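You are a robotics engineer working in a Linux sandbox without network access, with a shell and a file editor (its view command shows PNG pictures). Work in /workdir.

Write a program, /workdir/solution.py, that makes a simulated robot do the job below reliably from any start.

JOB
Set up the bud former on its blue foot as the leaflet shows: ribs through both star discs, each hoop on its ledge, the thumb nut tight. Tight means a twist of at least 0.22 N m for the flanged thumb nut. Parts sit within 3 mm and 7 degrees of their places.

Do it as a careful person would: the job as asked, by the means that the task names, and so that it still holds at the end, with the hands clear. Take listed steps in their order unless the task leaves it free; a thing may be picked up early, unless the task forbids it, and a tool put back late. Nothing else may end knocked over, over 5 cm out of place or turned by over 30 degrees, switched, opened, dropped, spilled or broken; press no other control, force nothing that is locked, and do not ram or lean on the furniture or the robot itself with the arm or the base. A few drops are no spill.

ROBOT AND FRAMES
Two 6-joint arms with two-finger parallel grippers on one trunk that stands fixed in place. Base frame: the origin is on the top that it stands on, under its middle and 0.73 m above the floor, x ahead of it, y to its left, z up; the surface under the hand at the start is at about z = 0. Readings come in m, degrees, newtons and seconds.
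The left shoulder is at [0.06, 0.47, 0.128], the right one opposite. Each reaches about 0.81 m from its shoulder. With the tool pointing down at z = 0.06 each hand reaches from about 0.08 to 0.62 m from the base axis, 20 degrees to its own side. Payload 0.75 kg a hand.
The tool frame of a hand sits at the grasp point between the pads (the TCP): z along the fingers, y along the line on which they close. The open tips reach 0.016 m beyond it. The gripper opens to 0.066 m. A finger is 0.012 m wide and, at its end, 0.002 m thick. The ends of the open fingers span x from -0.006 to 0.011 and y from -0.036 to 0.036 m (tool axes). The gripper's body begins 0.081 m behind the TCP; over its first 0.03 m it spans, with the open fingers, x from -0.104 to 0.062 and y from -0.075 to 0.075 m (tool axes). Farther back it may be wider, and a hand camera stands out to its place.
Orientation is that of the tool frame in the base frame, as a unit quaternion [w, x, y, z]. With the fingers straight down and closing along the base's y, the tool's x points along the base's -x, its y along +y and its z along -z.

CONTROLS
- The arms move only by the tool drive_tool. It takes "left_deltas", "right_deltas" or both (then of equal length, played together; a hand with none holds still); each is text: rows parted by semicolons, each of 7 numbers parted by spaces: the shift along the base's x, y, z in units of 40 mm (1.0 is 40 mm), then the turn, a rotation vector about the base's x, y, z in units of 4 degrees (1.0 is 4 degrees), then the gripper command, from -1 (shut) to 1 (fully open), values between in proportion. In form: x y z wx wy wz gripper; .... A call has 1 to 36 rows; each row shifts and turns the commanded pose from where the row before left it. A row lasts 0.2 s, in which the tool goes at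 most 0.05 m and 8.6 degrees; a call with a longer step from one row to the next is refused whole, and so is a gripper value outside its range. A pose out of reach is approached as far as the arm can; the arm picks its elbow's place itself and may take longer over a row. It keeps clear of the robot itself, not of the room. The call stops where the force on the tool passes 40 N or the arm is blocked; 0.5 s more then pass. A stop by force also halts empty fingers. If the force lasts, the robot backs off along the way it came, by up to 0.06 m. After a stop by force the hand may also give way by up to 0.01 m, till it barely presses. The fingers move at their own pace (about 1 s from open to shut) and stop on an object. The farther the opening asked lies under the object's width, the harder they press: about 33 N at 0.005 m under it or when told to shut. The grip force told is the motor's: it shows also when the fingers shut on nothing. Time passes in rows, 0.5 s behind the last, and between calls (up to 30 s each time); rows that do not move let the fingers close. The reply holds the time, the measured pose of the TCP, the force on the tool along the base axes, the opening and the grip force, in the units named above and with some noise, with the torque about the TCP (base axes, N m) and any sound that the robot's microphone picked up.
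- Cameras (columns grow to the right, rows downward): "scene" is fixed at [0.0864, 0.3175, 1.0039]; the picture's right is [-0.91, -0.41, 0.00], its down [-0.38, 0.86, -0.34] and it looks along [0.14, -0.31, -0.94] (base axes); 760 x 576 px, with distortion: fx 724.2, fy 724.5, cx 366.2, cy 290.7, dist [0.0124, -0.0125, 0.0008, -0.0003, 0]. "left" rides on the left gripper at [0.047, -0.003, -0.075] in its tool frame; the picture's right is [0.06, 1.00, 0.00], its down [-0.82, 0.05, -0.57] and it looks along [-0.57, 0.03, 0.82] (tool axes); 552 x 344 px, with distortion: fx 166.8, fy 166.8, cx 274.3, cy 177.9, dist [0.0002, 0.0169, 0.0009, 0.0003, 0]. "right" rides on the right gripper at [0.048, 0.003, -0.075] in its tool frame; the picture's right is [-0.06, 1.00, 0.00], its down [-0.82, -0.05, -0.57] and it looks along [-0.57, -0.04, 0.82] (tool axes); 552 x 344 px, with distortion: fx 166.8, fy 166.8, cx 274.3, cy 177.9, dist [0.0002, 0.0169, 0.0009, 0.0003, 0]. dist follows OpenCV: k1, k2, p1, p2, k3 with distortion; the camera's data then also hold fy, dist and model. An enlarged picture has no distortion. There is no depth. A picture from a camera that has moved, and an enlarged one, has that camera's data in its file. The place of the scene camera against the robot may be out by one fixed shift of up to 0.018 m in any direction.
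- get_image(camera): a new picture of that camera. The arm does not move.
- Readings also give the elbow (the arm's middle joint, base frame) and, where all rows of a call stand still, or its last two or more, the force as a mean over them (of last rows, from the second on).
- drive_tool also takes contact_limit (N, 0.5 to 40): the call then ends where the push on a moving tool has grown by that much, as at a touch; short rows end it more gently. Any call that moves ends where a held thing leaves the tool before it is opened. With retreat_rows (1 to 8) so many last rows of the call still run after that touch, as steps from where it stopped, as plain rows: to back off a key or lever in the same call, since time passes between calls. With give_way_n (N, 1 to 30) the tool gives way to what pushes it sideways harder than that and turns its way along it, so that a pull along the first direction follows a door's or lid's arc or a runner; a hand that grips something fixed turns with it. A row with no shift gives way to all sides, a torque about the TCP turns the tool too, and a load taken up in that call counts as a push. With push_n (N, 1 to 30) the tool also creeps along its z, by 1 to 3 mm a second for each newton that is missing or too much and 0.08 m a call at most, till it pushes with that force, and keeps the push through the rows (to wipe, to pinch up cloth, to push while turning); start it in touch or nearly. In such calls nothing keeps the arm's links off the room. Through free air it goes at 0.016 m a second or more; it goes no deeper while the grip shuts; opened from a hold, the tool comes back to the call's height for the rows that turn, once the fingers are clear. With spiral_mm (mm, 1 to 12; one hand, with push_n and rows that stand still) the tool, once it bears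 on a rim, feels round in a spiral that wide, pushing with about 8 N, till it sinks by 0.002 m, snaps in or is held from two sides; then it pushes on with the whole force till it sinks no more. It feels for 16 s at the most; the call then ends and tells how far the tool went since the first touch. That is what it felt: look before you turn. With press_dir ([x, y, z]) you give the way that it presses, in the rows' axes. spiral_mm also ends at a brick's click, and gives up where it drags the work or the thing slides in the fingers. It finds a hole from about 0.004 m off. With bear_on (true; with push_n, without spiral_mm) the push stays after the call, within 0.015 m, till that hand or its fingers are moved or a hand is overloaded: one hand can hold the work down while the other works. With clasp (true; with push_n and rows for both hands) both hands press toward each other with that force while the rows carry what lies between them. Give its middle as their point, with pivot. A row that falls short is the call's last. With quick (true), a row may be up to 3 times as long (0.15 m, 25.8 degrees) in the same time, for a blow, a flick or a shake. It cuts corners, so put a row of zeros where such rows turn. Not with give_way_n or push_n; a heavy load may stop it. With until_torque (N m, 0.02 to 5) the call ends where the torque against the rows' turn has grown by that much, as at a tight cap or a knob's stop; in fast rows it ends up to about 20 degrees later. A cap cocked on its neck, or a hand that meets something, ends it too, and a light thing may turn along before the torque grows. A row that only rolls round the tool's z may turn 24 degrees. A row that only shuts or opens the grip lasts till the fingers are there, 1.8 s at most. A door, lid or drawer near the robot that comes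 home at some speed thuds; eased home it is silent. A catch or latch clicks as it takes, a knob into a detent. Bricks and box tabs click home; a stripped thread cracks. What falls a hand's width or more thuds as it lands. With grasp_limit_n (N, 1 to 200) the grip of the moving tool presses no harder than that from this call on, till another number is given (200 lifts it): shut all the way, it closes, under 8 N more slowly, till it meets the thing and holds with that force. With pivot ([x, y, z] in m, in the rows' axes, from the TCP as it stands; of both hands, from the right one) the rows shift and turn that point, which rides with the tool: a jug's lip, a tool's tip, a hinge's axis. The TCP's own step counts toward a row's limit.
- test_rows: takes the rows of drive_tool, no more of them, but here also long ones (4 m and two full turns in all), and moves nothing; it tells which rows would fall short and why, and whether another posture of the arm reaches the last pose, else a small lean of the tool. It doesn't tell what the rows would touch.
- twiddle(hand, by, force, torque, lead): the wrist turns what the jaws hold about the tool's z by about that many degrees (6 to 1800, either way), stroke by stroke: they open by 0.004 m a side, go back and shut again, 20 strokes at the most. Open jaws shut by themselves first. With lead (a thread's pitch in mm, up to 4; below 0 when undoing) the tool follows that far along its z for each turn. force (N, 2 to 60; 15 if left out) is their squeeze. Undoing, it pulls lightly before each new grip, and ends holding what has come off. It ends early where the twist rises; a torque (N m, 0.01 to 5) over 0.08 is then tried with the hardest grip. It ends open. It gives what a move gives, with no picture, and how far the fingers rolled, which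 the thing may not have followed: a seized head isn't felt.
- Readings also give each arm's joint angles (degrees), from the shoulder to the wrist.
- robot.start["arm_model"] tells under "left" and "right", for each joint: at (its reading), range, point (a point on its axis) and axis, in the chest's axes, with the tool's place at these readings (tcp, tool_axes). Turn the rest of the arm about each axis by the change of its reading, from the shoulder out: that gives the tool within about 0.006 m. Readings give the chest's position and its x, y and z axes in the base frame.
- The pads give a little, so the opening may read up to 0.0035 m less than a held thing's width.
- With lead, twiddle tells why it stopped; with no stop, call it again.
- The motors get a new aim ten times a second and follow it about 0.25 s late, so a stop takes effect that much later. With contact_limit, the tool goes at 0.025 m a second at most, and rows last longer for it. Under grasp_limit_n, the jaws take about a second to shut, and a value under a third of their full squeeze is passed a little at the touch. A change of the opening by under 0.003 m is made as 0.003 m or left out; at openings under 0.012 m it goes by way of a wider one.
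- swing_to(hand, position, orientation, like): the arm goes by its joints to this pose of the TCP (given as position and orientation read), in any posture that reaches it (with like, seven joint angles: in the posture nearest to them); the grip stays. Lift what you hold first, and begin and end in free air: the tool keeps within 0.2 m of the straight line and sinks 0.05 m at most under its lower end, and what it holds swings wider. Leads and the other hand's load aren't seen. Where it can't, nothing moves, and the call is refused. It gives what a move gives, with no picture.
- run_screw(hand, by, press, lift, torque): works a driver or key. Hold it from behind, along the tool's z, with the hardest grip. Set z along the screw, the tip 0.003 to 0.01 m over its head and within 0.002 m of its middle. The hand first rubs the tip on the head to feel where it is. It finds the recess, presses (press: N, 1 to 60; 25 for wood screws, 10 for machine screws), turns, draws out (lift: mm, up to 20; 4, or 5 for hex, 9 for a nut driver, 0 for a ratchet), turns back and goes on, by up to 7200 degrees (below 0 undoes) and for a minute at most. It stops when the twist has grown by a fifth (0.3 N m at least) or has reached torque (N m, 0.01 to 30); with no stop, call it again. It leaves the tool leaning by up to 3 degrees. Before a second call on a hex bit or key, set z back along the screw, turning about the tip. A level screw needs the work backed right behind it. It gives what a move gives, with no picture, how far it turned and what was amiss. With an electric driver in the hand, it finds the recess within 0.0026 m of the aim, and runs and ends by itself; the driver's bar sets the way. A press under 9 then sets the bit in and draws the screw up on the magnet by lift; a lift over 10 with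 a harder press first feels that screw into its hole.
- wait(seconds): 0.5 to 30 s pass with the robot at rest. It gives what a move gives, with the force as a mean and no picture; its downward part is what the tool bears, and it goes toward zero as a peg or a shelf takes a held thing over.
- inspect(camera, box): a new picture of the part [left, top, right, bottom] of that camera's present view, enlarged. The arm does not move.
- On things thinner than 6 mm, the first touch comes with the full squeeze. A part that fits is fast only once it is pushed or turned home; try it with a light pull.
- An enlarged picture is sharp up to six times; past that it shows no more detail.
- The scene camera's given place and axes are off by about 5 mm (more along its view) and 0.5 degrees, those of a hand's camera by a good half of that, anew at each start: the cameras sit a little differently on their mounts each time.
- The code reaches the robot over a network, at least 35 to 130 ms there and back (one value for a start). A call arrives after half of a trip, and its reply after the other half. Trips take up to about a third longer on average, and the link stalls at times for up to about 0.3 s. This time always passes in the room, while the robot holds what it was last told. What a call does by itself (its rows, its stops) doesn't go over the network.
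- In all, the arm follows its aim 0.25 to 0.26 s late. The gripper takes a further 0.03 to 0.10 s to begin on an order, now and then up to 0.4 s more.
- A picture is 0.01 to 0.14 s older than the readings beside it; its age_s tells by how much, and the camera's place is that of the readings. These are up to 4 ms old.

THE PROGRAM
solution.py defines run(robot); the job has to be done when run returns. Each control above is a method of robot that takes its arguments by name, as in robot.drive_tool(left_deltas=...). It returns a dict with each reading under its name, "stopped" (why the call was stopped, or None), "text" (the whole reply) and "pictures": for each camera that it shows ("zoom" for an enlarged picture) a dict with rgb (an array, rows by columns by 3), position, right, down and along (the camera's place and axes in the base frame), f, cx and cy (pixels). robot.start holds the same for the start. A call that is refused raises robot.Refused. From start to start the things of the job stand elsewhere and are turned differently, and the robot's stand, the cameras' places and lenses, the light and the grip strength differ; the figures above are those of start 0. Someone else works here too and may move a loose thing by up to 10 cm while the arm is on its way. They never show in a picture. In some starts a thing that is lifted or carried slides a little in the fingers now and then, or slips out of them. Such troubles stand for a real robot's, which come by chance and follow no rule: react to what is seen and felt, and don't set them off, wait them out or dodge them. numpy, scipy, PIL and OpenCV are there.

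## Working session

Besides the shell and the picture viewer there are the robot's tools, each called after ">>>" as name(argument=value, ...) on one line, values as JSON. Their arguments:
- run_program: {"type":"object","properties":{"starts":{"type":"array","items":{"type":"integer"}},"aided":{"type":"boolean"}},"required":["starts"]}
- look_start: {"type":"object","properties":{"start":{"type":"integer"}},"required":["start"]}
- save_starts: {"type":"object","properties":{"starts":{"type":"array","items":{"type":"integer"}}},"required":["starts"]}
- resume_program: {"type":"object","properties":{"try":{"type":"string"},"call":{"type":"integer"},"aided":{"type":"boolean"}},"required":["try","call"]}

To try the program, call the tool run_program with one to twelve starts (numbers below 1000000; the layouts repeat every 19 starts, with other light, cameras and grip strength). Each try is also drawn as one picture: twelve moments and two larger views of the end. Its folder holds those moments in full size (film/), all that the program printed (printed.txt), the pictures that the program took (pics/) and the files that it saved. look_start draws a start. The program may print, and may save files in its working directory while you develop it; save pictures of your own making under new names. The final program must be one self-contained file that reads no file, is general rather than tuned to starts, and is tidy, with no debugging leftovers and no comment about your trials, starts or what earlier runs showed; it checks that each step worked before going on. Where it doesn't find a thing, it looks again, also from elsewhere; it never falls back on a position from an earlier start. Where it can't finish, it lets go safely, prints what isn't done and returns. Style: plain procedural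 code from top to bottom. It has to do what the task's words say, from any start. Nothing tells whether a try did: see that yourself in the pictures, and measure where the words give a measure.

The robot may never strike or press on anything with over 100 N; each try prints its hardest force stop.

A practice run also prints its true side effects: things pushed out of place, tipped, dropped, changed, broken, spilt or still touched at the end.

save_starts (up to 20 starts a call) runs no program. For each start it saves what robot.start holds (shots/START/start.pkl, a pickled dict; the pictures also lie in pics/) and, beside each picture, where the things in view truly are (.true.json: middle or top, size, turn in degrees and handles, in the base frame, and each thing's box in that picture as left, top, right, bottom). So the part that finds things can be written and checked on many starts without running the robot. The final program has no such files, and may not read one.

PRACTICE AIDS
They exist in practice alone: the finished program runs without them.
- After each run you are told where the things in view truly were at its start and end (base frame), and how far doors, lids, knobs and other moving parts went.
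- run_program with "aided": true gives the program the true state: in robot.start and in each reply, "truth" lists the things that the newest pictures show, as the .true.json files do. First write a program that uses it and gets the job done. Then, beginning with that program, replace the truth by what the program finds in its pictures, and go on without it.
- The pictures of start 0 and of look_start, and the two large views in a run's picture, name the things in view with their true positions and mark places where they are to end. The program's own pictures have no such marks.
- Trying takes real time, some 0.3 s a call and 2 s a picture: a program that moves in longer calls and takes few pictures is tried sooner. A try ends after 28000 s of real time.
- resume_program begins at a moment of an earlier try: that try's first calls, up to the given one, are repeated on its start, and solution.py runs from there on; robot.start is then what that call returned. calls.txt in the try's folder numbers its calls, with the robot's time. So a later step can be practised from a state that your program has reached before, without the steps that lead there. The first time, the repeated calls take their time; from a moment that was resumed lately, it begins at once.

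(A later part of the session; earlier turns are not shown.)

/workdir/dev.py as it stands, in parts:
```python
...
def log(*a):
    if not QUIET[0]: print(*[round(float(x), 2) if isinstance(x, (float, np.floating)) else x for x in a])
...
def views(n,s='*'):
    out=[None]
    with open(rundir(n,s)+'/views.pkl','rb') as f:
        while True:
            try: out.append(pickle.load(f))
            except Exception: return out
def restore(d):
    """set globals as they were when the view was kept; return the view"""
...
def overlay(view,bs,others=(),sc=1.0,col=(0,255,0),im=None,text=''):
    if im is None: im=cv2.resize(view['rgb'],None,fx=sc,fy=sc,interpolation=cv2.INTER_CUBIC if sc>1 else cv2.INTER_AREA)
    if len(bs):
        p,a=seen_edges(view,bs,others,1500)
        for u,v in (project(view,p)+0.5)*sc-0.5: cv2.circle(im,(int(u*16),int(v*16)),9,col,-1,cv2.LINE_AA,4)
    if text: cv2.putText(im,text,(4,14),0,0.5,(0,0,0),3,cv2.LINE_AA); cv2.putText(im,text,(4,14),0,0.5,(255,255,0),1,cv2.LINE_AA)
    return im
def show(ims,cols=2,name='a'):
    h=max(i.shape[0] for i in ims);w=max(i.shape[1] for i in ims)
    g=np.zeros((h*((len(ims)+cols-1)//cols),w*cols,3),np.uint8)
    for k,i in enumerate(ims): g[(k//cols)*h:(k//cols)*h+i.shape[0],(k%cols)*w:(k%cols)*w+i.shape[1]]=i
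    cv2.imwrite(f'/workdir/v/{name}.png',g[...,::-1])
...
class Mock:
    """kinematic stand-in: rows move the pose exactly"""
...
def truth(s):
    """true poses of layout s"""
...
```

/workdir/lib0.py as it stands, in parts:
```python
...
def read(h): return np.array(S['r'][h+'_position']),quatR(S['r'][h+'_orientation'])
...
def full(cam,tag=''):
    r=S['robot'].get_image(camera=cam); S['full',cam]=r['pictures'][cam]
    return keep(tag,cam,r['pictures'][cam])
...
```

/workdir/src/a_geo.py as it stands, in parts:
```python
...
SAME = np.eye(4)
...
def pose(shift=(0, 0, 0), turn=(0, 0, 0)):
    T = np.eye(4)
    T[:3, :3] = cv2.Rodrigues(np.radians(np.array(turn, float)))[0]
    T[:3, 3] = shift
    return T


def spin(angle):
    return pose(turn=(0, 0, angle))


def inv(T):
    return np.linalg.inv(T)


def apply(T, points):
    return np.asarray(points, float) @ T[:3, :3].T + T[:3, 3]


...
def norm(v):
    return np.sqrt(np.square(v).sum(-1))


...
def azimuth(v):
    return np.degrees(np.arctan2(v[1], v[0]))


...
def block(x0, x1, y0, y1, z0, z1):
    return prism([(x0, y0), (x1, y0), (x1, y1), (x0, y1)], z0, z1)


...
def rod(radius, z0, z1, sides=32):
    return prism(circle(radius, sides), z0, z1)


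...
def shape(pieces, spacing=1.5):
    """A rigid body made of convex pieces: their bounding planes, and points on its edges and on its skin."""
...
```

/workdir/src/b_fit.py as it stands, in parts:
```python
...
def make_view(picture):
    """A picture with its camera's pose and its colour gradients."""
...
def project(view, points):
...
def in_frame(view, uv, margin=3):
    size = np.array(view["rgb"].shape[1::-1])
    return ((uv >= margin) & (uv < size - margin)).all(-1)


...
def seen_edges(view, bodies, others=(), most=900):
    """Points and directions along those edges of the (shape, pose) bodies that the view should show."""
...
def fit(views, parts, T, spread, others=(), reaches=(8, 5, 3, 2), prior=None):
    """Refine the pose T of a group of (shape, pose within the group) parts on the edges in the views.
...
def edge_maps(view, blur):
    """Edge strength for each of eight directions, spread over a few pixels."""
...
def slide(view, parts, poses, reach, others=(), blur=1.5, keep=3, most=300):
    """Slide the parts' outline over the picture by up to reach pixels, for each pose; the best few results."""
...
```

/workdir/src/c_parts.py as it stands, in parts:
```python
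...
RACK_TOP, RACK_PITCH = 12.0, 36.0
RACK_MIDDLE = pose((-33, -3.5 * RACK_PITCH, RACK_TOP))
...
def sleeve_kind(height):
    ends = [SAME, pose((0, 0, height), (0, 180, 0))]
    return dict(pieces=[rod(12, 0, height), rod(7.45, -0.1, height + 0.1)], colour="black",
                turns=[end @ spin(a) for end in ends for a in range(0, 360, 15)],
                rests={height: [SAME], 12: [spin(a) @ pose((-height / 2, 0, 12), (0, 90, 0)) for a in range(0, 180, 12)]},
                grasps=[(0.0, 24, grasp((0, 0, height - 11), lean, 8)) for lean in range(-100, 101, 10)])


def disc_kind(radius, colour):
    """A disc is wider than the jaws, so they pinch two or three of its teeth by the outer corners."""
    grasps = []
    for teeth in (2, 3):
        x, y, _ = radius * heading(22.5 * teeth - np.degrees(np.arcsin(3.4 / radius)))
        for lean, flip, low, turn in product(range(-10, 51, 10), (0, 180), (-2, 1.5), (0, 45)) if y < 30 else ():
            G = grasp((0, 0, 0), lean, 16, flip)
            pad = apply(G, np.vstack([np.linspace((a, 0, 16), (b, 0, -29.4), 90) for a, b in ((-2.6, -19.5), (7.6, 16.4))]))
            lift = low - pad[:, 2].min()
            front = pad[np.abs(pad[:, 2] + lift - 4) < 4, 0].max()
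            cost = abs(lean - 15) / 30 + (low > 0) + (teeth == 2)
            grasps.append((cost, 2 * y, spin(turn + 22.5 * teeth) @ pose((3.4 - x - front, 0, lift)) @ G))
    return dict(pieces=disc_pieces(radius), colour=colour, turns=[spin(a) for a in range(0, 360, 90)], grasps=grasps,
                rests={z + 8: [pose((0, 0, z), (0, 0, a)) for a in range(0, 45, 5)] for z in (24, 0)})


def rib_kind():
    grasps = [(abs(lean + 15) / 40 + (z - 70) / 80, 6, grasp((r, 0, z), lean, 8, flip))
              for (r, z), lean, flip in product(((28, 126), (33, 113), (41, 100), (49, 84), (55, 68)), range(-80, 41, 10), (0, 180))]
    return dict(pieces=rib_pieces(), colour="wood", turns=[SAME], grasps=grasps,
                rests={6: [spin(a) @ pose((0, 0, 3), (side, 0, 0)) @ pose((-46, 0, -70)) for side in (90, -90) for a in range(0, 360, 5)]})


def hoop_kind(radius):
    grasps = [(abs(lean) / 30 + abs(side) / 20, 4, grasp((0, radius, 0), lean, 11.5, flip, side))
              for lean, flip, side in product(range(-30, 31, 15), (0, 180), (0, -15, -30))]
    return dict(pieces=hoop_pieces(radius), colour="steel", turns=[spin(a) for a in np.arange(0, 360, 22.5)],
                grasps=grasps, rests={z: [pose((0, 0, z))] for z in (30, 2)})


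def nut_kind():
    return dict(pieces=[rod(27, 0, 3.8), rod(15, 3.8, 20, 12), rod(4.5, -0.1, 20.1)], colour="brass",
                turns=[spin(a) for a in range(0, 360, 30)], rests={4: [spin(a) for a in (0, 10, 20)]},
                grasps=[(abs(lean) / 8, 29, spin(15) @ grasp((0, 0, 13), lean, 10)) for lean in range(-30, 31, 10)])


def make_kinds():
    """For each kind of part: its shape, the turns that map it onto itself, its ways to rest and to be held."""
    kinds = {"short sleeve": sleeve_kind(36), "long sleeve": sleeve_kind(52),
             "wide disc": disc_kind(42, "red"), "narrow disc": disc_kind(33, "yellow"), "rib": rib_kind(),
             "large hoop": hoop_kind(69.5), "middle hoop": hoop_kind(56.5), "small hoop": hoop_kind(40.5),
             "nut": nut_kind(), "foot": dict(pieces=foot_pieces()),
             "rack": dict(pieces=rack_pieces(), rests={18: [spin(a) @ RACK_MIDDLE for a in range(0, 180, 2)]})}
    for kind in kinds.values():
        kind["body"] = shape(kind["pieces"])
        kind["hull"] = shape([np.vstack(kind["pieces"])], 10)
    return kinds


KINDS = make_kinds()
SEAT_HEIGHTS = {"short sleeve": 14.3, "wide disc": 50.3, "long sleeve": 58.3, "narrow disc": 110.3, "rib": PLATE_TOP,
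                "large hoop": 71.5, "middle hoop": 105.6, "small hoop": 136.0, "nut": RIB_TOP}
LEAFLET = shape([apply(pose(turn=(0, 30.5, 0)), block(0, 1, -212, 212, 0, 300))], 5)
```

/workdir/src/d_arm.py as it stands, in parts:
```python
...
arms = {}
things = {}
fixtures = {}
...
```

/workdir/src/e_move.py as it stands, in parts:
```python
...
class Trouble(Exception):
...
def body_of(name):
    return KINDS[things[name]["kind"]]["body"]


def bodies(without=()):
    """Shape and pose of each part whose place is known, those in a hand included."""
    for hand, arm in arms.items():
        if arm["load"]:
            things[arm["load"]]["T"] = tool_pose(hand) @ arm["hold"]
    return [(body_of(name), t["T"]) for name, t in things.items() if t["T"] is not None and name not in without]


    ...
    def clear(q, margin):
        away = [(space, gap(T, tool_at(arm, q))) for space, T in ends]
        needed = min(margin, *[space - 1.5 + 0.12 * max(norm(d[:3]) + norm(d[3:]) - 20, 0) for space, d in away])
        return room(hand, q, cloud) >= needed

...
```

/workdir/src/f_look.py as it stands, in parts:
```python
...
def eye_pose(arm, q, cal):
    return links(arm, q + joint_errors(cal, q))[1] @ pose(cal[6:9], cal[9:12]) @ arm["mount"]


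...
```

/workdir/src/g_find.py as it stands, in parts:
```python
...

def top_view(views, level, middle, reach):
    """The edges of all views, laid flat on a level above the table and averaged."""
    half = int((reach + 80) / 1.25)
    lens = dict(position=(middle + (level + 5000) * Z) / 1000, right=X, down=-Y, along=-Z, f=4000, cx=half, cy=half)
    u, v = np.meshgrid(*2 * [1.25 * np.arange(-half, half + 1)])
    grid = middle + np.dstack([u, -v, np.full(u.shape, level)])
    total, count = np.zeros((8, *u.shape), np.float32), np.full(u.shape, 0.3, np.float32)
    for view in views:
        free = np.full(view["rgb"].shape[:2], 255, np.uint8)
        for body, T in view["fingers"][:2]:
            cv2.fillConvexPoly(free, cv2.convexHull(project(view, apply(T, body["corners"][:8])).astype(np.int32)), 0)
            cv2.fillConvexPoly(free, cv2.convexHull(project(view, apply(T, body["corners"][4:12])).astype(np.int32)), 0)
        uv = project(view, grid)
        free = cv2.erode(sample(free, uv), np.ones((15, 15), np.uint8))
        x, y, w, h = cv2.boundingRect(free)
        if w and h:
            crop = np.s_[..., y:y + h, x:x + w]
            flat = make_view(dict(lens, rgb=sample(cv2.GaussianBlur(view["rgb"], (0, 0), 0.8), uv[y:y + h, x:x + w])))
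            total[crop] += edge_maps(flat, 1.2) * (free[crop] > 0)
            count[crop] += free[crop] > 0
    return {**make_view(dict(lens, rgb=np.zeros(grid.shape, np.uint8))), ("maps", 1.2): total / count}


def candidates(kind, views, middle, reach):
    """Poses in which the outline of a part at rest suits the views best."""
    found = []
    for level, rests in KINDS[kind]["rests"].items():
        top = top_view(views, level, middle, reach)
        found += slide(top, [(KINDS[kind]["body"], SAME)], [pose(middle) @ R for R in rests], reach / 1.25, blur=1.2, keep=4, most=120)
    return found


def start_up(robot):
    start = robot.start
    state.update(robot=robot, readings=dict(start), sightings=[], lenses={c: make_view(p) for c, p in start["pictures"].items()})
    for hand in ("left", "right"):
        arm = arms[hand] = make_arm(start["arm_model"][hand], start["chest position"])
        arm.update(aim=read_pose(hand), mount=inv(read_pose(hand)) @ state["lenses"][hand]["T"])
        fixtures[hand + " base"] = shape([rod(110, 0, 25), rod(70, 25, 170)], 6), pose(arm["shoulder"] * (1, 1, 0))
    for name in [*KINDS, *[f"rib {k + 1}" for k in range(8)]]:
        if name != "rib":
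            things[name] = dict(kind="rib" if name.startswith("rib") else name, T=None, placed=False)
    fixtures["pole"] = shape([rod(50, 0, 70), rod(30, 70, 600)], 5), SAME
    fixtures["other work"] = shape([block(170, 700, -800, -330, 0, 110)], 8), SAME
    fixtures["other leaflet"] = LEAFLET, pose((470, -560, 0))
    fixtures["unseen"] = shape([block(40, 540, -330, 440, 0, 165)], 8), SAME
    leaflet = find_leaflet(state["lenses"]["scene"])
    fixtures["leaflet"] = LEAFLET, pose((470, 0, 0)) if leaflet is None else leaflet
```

```bash
cd /workdir && python3 - <<'E'
p='src/g_find.py'; s=open(p).read()
a=s.index("def candidates"); b=s.index("def start_up")
s=s[:a]+'''def taken(place):
    """Whether something known already stands on this place of the table."""
    solid = [(KINDS[t["kind"]]["hull"], t["T"]) for t in things.values() if t["T"] is not None and "hoop" not in t["kind"]]
    points = np.array([(*place[:2], z) for z in (6, 28)])
    return any(((apply(inv(T), points) @ p[:, :3].T + p[:, 3]).max(1) < 0).any()
               for body, T in solid + [f for n, f in fixtures.items() if n != "rails"] for p in body["planes"])


def candidates(kind, views, middle, reach):
    """Free places where the outline of a part at rest suits the views best."""
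    body, found = KINDS[kind]["body"], []
    for level, rests in KINDS[kind]["rests"].items():
        top, best = top_view(views, level, middle, reach), []
        for T in slide(top, [(body, SAME)], [pose(middle) @ R for R in rests], reach / 1.25, blur=1.2, keep=150, most=120):
            place = apply(T, body["middle"])
            if len(best) < 4 and all(norm(place - apply(B, body["middle"])) > 8 for B in best) and not taken(place):
                best.append(T)
        found += best
    return found


def identify(names, views, middle, reach):
    """Give each of these parts the free place that the views bear out best, if any does."""
    fits = [(name, *fit(views, [(body_of(name), SAME)], T, (4, 4, 1, 1, 1, 6), bodies(), (6, 4, 3, 2)))
            for name in names for T in candidates(things[name]["kind"], views, middle, reach)]
    for name, T, share, _ in sorted(fits, key=lambda f: -f[2]):
        log("cand", name, T[:3, 3], share)
        if things[name]["T"] is None and share > 0.55 and not taken(apply(T, body_of(name)["middle"])):
            things[name]["T"] = T


def identify_rack(views, middle, reach):
    """The rack looks much the same turned round or a place farther on; the ribs in it tell."""
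    parts = [(body_of("rack"), SAME)] + [(body_of(rib), pose((0, k * RACK_PITCH, 0))) for k, rib in enumerate(RIBS)]
    poses = [T @ inv(RACK_MIDDLE) @ spin(a) @ RACK_MIDDLE for T in candidates("rack", views, middle, reach)[:2] for a in (0, 180)]
    for _ in range(2):
        fits = [fit(views, parts, T, (4, 4, 1, 0.3, 0.3, 2), bodies(), (6, 4, 3, 2)) for T in poses]
        log("rack", [round(f[1], 2) for f in fits])
        T, share, _ = max(fits, key=lambda f: f[1], default=(SAME, 0, None))
        poses = [T @ pose((0, k * RACK_PITCH, 0)) for k in (-1, 0, 1)]
    for name, (_, place) in zip(["rack", *RIBS], parts if share > 0.45 else ()):
        things[name]["T"] = T @ place


def add_stand(name, first, second, pieces):
    """A stand that reaches from under one part to under another."""
    if things[first]["T"] is not None and things[second]["T"] is not None:
        a, b = things[first]["T"][:3, 3], things[second]["T"][:3, 3]
        fixtures[name] = shape(pieces(norm(b - a)), 1), pose(a * (1, 1, 0), (0, 0, azimuth(b - a)))


def peg_board(length):
    return [block(-42, length + 42, -32, 32, 0, 12)] + [rod(5, 12, 32, 12) + k * length / 3 * X for k in (1, 2)]


def hoop_rails(length):
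    return [block(-74, length + 61, -27, 27, 0, 27)]


def identify_all(views):
    middle, reach = np.array([290.0, 100.0, 0.0]), 420
    if things["rack"]["T"] is None:
        identify_rack(views, middle, reach)
    for group in (("wide disc", "narrow disc", *HOOPS), ("short sleeve", "long sleeve", "nut")):
        identify([name for name in group if things[name]["T"] is None], views, middle, reach)
        add_stand("board", "wide disc", "narrow disc", peg_board)
        add_stand("rails", "large hoop", "middle hoop", hoop_rails)


'''+s[b:]
s=s.replace('''for name in [*KINDS, *[f"rib {k + 1}" for k in range(8)]]:''','''for name in [*KINDS, *RIBS]:''')
open(p,'w').write(s)
p='src/c_parts.py'; s=open(p).read()
s=s.replace('KINDS = make_kinds()\n','KINDS = make_kinds()\nRIBS = [f"rib {k + 1}" for k in range(8)]\nHOOPS = ["large hoop", "middle hoop", "small hoop"]\n')
open(p,'w').write(s)
E
cat > t17.py <<'E'
from dev import *
import dev
CAND=[]
def lg(*a): CAND.append(a)
dev.log=lg
def load(n,s):
    fixtures.clear(); start_up(Mock(int(s)%19)); V=views(n,s); vs=[restore(d) for d in V[1:] if d['tag']=='survey']
    for v in vs: v['T']=eye_pose(arms[v['camera']],v['q'],arms[v['camera']]['cal'])
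    del fixtures['unseen']
    return vs
if __name__=='__main__':
  for s in sys.argv[1:]:
    CAND.clear(); vs=load(11,s); tr=truth(int(s)); t0=time.time()
    identify_all(vs); out=[]
    for n,t in things.items():
        if n in tr and (not n.startswith('rib') or n=='rib 1'):
            if n=='rack': continue
            m=body_of(n)['middle']
            if t['T'] is None: out.append(n+' NONE'); continue
            e=norm(apply(t['T'],m)-apply(tr[n],m))
            if n=='rib 1': e=min(norm(apply(t['T'],m)-apply(tr[k],m)) for k in ('rib 1','rib 8'))
            sh=[c[3] for c in CAND if c[0]=='cand' and c[1]==n]+[0,0]
            out.append('%s %.0f (%.2f %.2f)'%(n[0]+n.split()[-1][:2],e,sh[0],sh[1]))
    print(s,' '.join(out),[[float(x) for x in c[1]] for c in CAND if c[0]=='rack'],round(time.time()-t0),flush=True)
    pickle.dump(dict(things=dict(things),fixtures=dict(fixtures),arms=dict(arms)),open(f'v/world{s}.pkl','wb'))
E
export OMP_NUM_THREADS=1 OPENBLAS_NUM_THREADS=1; python3 t17.py 0 1 2 3 4 5 > v/o1 & python3 t17.py 6 7 8 9 10 11 > v/o2; wait; cat v/o1 v/o2
```

```text
0 ssl 5 (0.84 0.79) lsl 4 (0.94 0.57) wdi 4 (0.80 0.52) ndi 3 (0.82 0.50) lho 7 (0.70 0.54) mho 6 (0.76 0.56) sho 7 (0.78 0.74) nnu 5 (0.72 0.65) r1 6 (0.00 0.00) [[0.43, 0.67, 0.38, 0.59], [0.58, 0.66, 0.62]] 38
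1 ssl 2 (0.89 0.54) lsl 3 (0.88 0.46) wdi 2 (0.58 0.47) ndi 2 (0.75 0.35) lho 3 (0.82 0.46) mho 4 (0.69 0.49) sho 3 (0.78 0.54) nnu 557 (0.86 0.78) r1 3 (0.00 0.00) [[0.46, 0.64, 0.39, 0.59], [0.61, 0.64, 0.56]] 36
2 ssl 3 (0.71 0.49) lsl 2 (0.87 0.70) wdi 3 (0.74 0.49) ndi 5 (0.78 0.48) lho 1 (0.73 0.51) mho 2 (0.81 0.50) sho 2 (0.76 0.54) nnu 2 (0.83 0.37) r1 3 (0.00 0.00) [[0.45, 0.69, 0.36, 0.35], [0.66, 0.69, 0.61]] 39
3 ssl 4 (0.92 0.66) lsl 3 (0.62 0.57) wdi 4 (0.63 0.41) ndi 5 (0.73 0.37) lho 5 (0.86 0.45) mho 6 (0.79 0.57) sho 5 (0.82 0.54) nnu 4 (0.93 0.54) rib 1 NONE [[0.32, 0.31, 0.33, 0.33], [0.3, 0.34, 0.3]] 35
4 ssl 3 (0.73 0.53) lsl 3 (0.87 0.54) wdi 3 (0.69 0.40) ndi 3 (0.64 0.43) lho 0 (0.68 0.40) mho 1 (0.58 0.50) sho 1 (0.69 0.51) nnu 3 (0.59 0.45) r1 2 (0.00 0.00) [[0.38, 0.56, 0.23, 0.21], [0.52, 0.56, 0.52]] 35
5 ssl 4 (0.87 0.48) lsl 8 (0.94 0.62) wdi 7 (0.79 0.51) ndi 10 (0.83 0.48) lho 4 (0.79 0.42) mho 6 (0.76 0.59) sho 4 (0.81 0.61) nnu 7 (0.88 0.60) r1 5 (0.00 0.00) [[0.41, 0.68, 0.38, 0.61], [0.61, 0.68, 0.61]] 34
6 ssl 4 (0.71 0.51) lsl 4 (0.90 0.61) wdi 4 (0.66 0.49) ndi 4 (0.77 0.43) lho 2 (0.71 0.46) mho 4 (0.67 0.52) sho 3 (0.77 0.58) nnu 5 (0.71 0.57) r1 5 (0.00 0.00) [[0.42, 0.6, 0.38, 0.54], [0.54, 0.6, 0.56]] 37
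7 short sleeve NONE lsl 3 (0.98 0.46) wdi 3 (0.86 0.53) ndi 3 (0.87 0.50) lho 3 (0.95 0.38) mho 4 (0.85 0.43) sho 3 (0.87 0.65) nnu 2 (0.81 0.53) r1 3 (0.00 0.00) [[0.5, 0.72, 0.37, 0.56], [0.62, 0.72, 0.67]] 37
8 ssl 2 (0.69 0.54) lsl 2 (0.73 0.53) wdi 3 (0.67 0.43) ndi 3 (0.66 0.43) lho 3 (0.88 0.44) mho 4 (0.87 0.48) sho 3 (0.89 0.63) nnu 3 (0.81 0.44) r1 3 (0.00 0.00) [[0.44, 0.59, 0.32, 0.3], [0.56, 0.61, 0.55]] 36
9 ssl 3 (0.97 0.61) lsl 3 (0.90 0.65) wdi 2 (0.85 0.50) ndi 3 (0.80 0.55) lho 2 (0.81 0.41) mho 2 (0.79 0.55) sho 2 (0.79 0.50) nnu 4 (0.89 0.41) r1 2 (0.00 0.00) [[0.46, 0.7, 0.34, 0.33], [0.66, 0.7, 0.63]] 37
10 ssl 7 (0.82 0.58) lsl 6 (0.77 0.58) wdi 6 (0.71 0.45) ndi 8 (0.76 0.48) lho 2 (0.67 0.47) mho 4 (0.68 0.54) sho 2 (0.66 0.58) nnu 7 (0.71 0.41) r1 6 (0.00 0.00) [[0.39, 0.6, 0.34, 0.34], [0.53, 0.6, 0.56]] 36
11 ssl 4 (0.69 0.63) lsl 4 (0.98 0.60) wdi 5 (0.89 0.51) ndi 4 (0.88 0.58) lho 5 (0.64 0.41) mho 4 (0.63 0.45) sho 5 (0.74 0.61) nnu 3 (0.78 0.54) r1 5 (0.00 0.00) [[0.43, 0.68, 0.25, 0.24], [0.63, 0.67, 0.63]] 35
```

```bash
cd /workdir && cat > t18.py <<'E'
from t17 import *
ims=[]
for s,kind,level in (('3','rack',18),('7','short sleeve',12),('1','nut',4)):
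    vs=load(11,s)
    if kind!='rack':
        W=pickle.load(open(f'v/world{s}.pkl','rb')); things.update(W['things']); fixtures.update(W['fixtures']); things[kind]['T']=None
    mid=np.array([290,100,0.]); top=top_view(vs,level,mid,420); m=top['maps',1.2]
    im=np.dstack([np.clip(m[0]+m[1]+m[7],0,1),np.clip(m[2]+m[6],0,1),np.clip(m[4]+m[3]+m[5],0,1)])*255
    top['rgb']=im.astype(np.uint8)
    c=candidates(kind,vs,mid,420)
    ims.append(overlay(top,[(KINDS[kind]['body'],T) for T in c],sc=1)[60:-60,130:-130])
show(ims,3)
E
python3 t18.py
```

```text
(no output)
```

View /workdir/v/a.png

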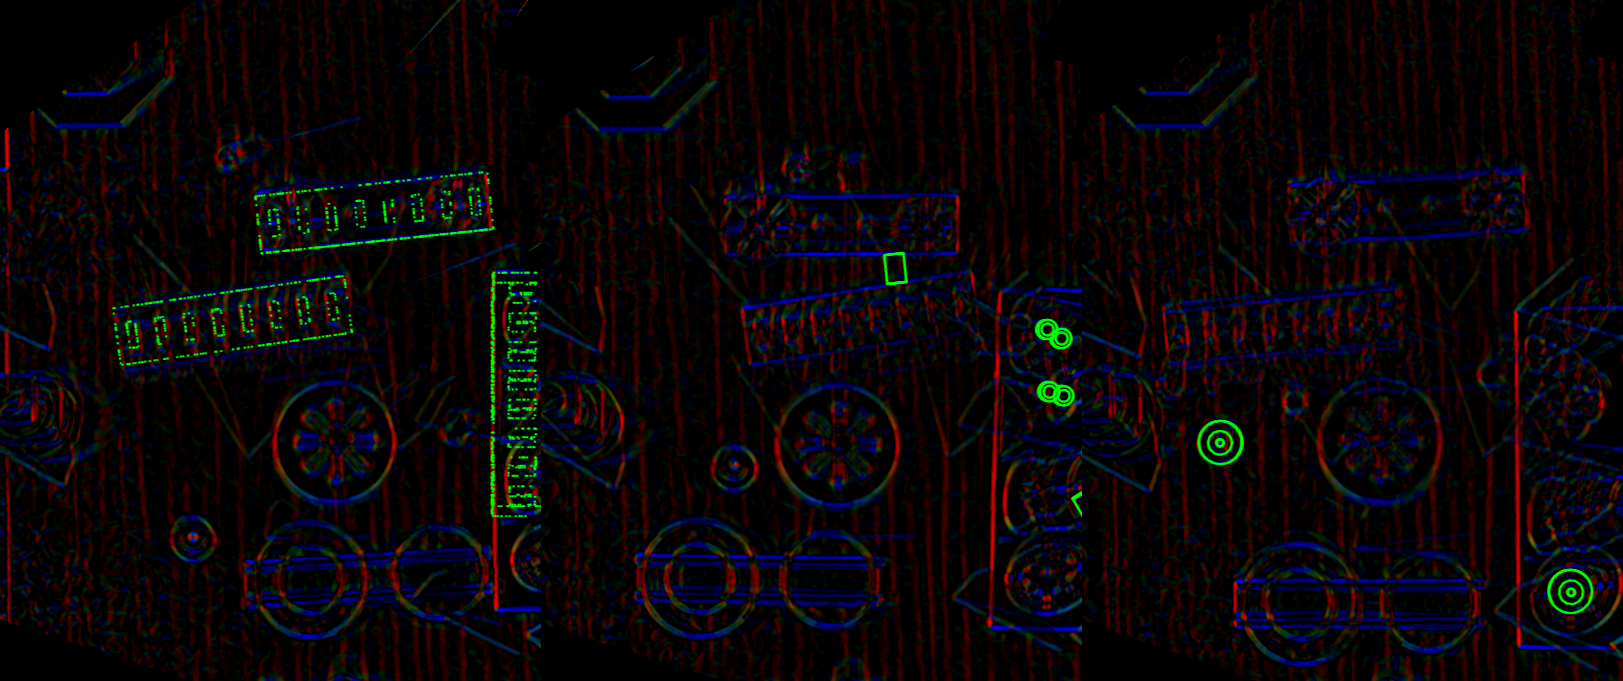

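```bash
cd /workdir && python3 - <<'E'
p='src/g_find.py'; s=open(p).read()
s=s.replace('''    total, count = np.zeros((8, *u.shape), np.float32), np.full(u.shape, 0.3, np.float32)
''','''    total, count = np.zeros((9, *u.shape), np.float32), np.full(u.shape, 0.3, np.float32)
''')
s=s.replace('''            total[crop] += edge_maps(flat, 1.2) * (free[crop] > 0)
''','''            red = flat["rgb"][..., 0]
            total[crop] += np.array([*edge_maps(flat, 1.2), red < 0.7 * np.median(red[free[crop] > 0])]) * (free[crop] > 0)
''')
s=s.replace('''    return {**make_view(dict(lens, rgb=np.zeros(grid.shape, np.uint8))), ("maps", 1.2): total / count}
''','''    near_dark = cv2.dilate(cv2.blur(total[8] / count, (5, 5)), np.ones((15, 15), np.uint8)) if dark else 1
    return {**make_view(dict(lens, rgb=np.zeros(grid.shape, np.uint8))), ("maps", 1.2): total[:8] / count * near_dark}
''')
s=s.replace('''def top_view(views, level, middle, reach):
    """The edges of all views, laid flat on a level above the table and averaged."""''','''def top_view(views, level, middle, reach, dark):
    """The edges of all views, or only those of dark things, laid flat on a level above the table and averaged."""''')
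s=s.replace("top_view(views, level, middle, reach), []",'top_view(views, level, middle, reach, "sleeve" in kind), []')
s=s.replace("keep=150","keep=250")
s=s.replace('''    return any(((apply(inv(T), points) @ p[:, :3].T + p[:, 3]).max(1) < 0).any()
               for body, T in solid + [f for n, f in fixtures.items() if n != "rails"] for p in body["planes"])
''','''    solid += [f for n, f in fixtures.items() if n != "rails"] + [(BEHIND_LEAFLET, fixtures["leaflet"][1])]
    return any(((apply(inv(T), points) @ p[:, :3].T + p[:, 3]).max(1) < 0).any() for body, T in solid for p in body["planes"])
''')
a=s.index("def identify(");b=s.index("def add_stand")
s=s[:a]+'''def weigh(views, parts, T, spread):
    """Fit the parts to all views. They differ a little in their errors, so each one judges the result on its own."""
    T = fit(views, parts, T, spread, bodies(), (6, 4, 3, 2))[0]
    counts = [len(seen_edges(v, [(b, T @ P) for b, P in parts], [*bodies(), *v["fingers"]])[0]) for v in views]
    shares = [n * fit([v], parts, T, (1, 1, 1, 0.2, 0.2, 0.2), bodies(), (4, 2))[1] for v, n in zip(views, counts) if n]
    return T, sum(shares) / (sum(counts) + 10)


def identify(names, views, middle, reach):
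    """Give each of these parts the free place that the views bear out best, if any does."""
    fits = [(name, *weigh(views, [(body_of(name), SAME)], T, (4, 4, 1, 1, 1, 6)))
            for name in names for T in candidates(things[name]["kind"], views, middle, reach)]
    for name, T, share in sorted(fits, key=lambda f: -f[2]):
        log("cand", name, T[:3, 3], share)
        if things[name]["T"] is None and share > 0.62 and not taken(apply(T, body_of(name)["middle"])):
            things[name]["T"] = T


def identify_rack(views, middle, reach):
    """The rack looks much the same turned round or a place farther on; the ribs in it tell."""
    parts = [(body_of("rack"), SAME)] + [(body_of(rib), pose((0, k * RACK_PITCH, 0))) for k, rib in enumerate(RIBS)]
    poses = [T @ inv(RACK_MIDDLE) @ spin(a) @ RACK_MIDDLE for T in candidates("rack", views, middle, reach) for a in (0, 180)]
    for _ in range(2):
        fits = [weigh(views, parts, T, (4, 4, 1, 0.3, 0.3, 2)) for T in poses]
        log("rack", [round(f[1], 2) for f in fits])
        T, share = max(fits, key=lambda f: f[1], default=(SAME, 0))
        poses = [T @ pose((0, k * RACK_PITCH, 0)) for k in (-1, 0, 1)]
    for name, (_, place) in zip(["rack", *RIBS], parts if share > 0.5 else ()):
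        things[name]["T"] = T @ place


def refine_leaflet(views):
    parts, rough = [(LEAFLET, SAME)], fixtures["leaflet"][1]
    fits = [weigh(views, parts, rough @ pose((x, y, 0)), (5, 10, 1, 0.5, 0.5, 2)) for x in range(-12, 37, 6) for y in (-12, 0, 12)]
    T, share = max(fits, key=lambda f: f[1])
    log("leaflet", rough[:3, 3], T[:3, 3], share)
    if share > 0.6:
        fixtures["leaflet"] = LEAFLET, T


'''+s[b:]
s=s.replace('''    if things["rack"]["T"] is None:
        identify_rack''','''    if things["rack"]["T"] is None:
        refine_leaflet(views)
        identify_rack''')
open(p,'w').write(s)
p='src/c_parts.py'; s=open(p).read()
s+='BEHIND_LEAFLET = shape([block(0, 400, -212, 212, 0, 50)], 20)\n'
for c in ('colour="black",\n                ','colour=colour, ','colour="wood", ','colour="steel", ','colour="brass",\n                '):
    assert c in s; s=s.replace(' '+c,'\n                ' if '\n' in c else ' ')
s=s.replace("disc_kind(radius, colour)","disc_kind(radius)").replace('disc_kind(42, "red")','disc_kind(42)').replace('disc_kind(33, "yellow")','disc_kind(33)')
open(p,'w').write(s)
s=open('t17.py').read().replace("for c in CAND if c[0]=='rack'],","for c in CAND if c[0]=='rack'][1],[((c[2]-c[1]).round(),round(float(c[3]),2)) for c in CAND if c[0]=='leaflet' and len(c)>3],")
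open('t17.py','w').write(s)
E
export OMP_NUM_THREADS=1 OPENBLAS_NUM_THREADS=1; python3 t17.py 0 1 2 3 4 5 > v/o1 & python3 t17.py 6 7 8 9 10 11 > v/o2; wait; cat v/o1 v/o2
```

```text
0 ssl 5 (0.97 0.83) lsl 4 (0.91 0.66) wdi 4 (0.84 0.54) ndi 3 (0.84 0.52) lho 7 (0.85 0.55) mho 6 (0.80 0.59) sho 7 (0.78 0.64) nnu 5 (0.91 0.41) r1 6 (0.00 0.00) [0.66, 0.75, 0.7] [(array([20., 12., -0.]), 0.93)] 59
1 ssl 2 (0.97 0.53) lsl 3 (0.89 0.57) wdi 2 (0.84 0.50) ndi 2 (0.81 0.51) lho 3 (0.90 0.47) mho 4 (0.92 0.47) sho 3 (0.93 0.53) nnu 3 (0.93 0.34) r1 3 (0.00 0.00) [0.71, 0.78, 0.67] [(array([-9., -8.,  1.]), 0.9)] 62
2 ssl 3 (0.92 0.46) lsl 2 (0.91 0.45) wdi 3 (0.85 0.51) ndi 5 (0.84 0.53) lho 1 (0.84 0.39) mho 2 (0.90 0.43) sho 2 (0.85 0.45) nnu 2 (0.89 0.36) r1 3 (0.00 0.00) [0.76, 0.77, 0.67] [(array([21., 13.,  1.]), 0.83)] 62
3 ssl 4 (0.92 0.64) lsl 3 (0.95 0.65) wdi 4 (0.78 0.53) ndi 5 (0.89 0.53) lho 5 (0.91 0.48) mho 6 (0.92 0.58) sho 5 (0.92 0.45) nnu 4 (0.93 0.45) r1 2 (0.00 0.00) [0.64, 0.69, 0.59] [(array([13., 13.,  0.]), 0.88)] 56
4 ssl 3 (0.84 0.56) lsl 3 (0.88 0.53) wdi 3 (0.86 0.47) ndi 3 (0.78 0.54) lho 0 (0.72 0.40) middle hoop NONE sho 1 (0.73 0.48) nnu 3 (0.78 0.44) r1 2 (0.00 0.00) [0.63, 0.69, 0.62] [(array([-6., -8.,  0.]), 0.73)] 60
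5 ssl 4 (0.93 0.63) lsl 8 (0.91 0.66) wdi 7 (0.87 0.53) ndi 10 (0.84 0.53) lho 4 (0.85 0.43) mho 6 (0.88 0.47) sho 4 (0.86 0.46) nnu 7 (0.89 0.30) r1 5 (0.00 0.00) [0.67, 0.76, 0.67] [(array([-8., 16.,  1.]), 0.94)] 60
6 ssl 4 (0.98 0.53) lsl 4 (0.95 0.44) wdi 4 (0.88 0.51) ndi 4 (0.81 0.55) lho 2 (0.88 0.49) mho 4 (0.95 0.50) sho 3 (0.75 0.52) nnu 5 (0.91 0.29) r1 5 (0.00 0.00) [0.65, 0.7, 0.66] [(array([ 4., -3.,  1.]), 0.84)] 59
7 short sleeve NONE lsl 3 (0.96 0.48) wdi 3 (0.88 0.53) ndi 3 (0.87 0.52) lho 3 (0.91 0.40) mho 4 (0.94 0.48) sho 3 (0.94 0.50) nnu 2 (0.90 0.34) r1 3 (0.00 0.00) [0.66, 0.76, 0.72] [(array([ -5., -11.,   0.]), 0.68)] 62
8 ssl 2 (0.93 0.55) lsl 2 (0.74 0.53) wdi 3 (0.87 0.52) ndi 3 (0.87 0.47) lho 3 (0.87 0.44) mho 4 (0.93 0.52) sho 3 (0.85 0.48) nnu 3 (0.91 0.32) r1 3 (0.00 0.00) [0.65, 0.71, 0.66] [(array([ 20., -17.,   1.]), 0.91)] 59
9 ssl 3 (0.97 0.68) lsl 3 (0.93 0.65) wdi 2 (0.87 0.52) ndi 3 (0.81 0.56) lho 2 (0.87 0.41) mho 2 (0.88 0.47) sho 2 (0.85 0.44) nnu 4 (0.92 0.42) r1 2 (0.00 0.00) [0.69, 0.75, 0.66] [(array([-14., -13.,   1.]), 0.81)] 58
10 ssl 7 (0.84 0.63) lsl 6 (0.90 0.57) wdi 6 (0.79 0.51) ndi 8 (0.84 0.51) lho 2 (0.91 0.44) mho 4 (0.86 0.53) sho 2 (0.93 0.45) nnu 7 (0.83 0.40) r1 6 (0.00 0.00) [0.61, 0.68, 0.64] [(array([23., -1., -0.]), 0.79)] 59
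11 ssl 4 (0.79 0.57) lsl 4 (0.97 0.59) wdi 5 (0.90 0.53) ndi 4 (0.89 0.60) lho 5 (0.90 0.41) mho 4 (0.90 0.46) sho 5 (0.78 0.45) nnu 3 (0.93 0.35) r1 5 (0.00 0.00) [0.71, 0.78, 0.7] [(array([-5., -5.,  0.]), 0.89)] 60
```

```bash
cd /workdir && cat > t18.py <<'E'
from t17 import *
ims=[]
s='7'; vs=load(11,s); W=pickle.load(open(f'v/world{s}.pkl','rb')); things.update(W['things']); fixtures.update(W['fixtures'])
mid=np.array([290,100,0.]); B=KINDS['short sleeve']['body']
for T in candidates('short sleeve',vs,mid,420):
    T2,sh=weigh(vs,[(B,SAME)],T,(4,4,1,1,1,6)); print(apply(T,B['middle']),T[:3,2],sh)
T=pose((339,307,0))@spin(94)@pose((-18,0,12),(0,90,0))
T,sh=weigh(vs,[(B,SAME)],T,(4,4,1,1,1,6)); print(apply(T,B['middle']),T[:3,2],sh, taken(apply(T,B['middle'])))
def crop(v,B,T,r=70):
    uv=project(v,apply(T,B['middle']))
    if not in_frame(v,uv): return []
    im=np.pad(overlay(v,[(B,T)],sc=2),((2*r,2*r),(2*r,2*r),(0,0))); u,w=(uv*2).astype(int)
    return [im[w:w+4*r,u:u+4*r]]
for v in vs: ims+=crop(v,B,T)
s='4'; vs=load(11,s); W=pickle.load(open(f'v/world{s}.pkl','rb')); things.update(W['things']); fixtures.update(W['fixtures'])
B=KINDS['middle hoop']['body']
T,sh=weigh(vs,[(B,SAME)],truth(4)['middle hoop'],(4,4,1,1,1,6)); print(T[:3,3],sh)
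for v in vs: ims+=crop(v,B,T,90)
show(ims,4)
for s in ('2','6','0'):
    vs=load(11,s); W=pickle.load(open(f'v/world{s}.pkl','rb')); things.update(W['things']); fixtures.update(W['fixtures']); R=things['rack']['T']
    for r in RIBS+['rack']: things[r]['T']=None
    print([round(float(weigh(vs,[(body_of('rib 1'),SAME)],R@pose((0,36*k,0)),(.5,.5,.5,.2,.2,.2))[1]),2) for k in (-1,0,1,6,7,8)])
E
python3 t18.py
```

```text
[270.  332.5  18. ] [0. 0. 1.] 0.3169642857142857
[333.75 323.75  18.  ] [0. 0. 1.] 0.31413612565445026
[-90.  122.5  18. ] [0. 0. 1.] 0.22566371681415928
[ 613.75 -267.5    18.  ] [0. 0. 1.] 0.2289156626506024
[-94.62 164.94  12.  ] [0.5  0.87 0.  ] 0.1951219512195122
[396.15 189.91  12.  ] [-0.1   0.99  0.  ] 0.3858615611192931
[ 640.91 -272.13   12.  ] [-0.67  0.74  0.  ] 0.2127659574468085
[414.88 -29.87  12.  ] [1. 0. 0.] 0.30666666666666664
[341.58 306.59  11.96] [-0.07  1.   -0.  ] 0.7880434782608695 False
[ 337.97 -146.65   29.46] 0.623875224955009
[0.19, 0.75, 0.81, 0.73, 0.67, 0.17]
[0.22, 0.75, 0.8, 0.7, 0.76, 0.28]
[0.26, 0.77, 0.76, 0.73, 0.67, 0.36]
```

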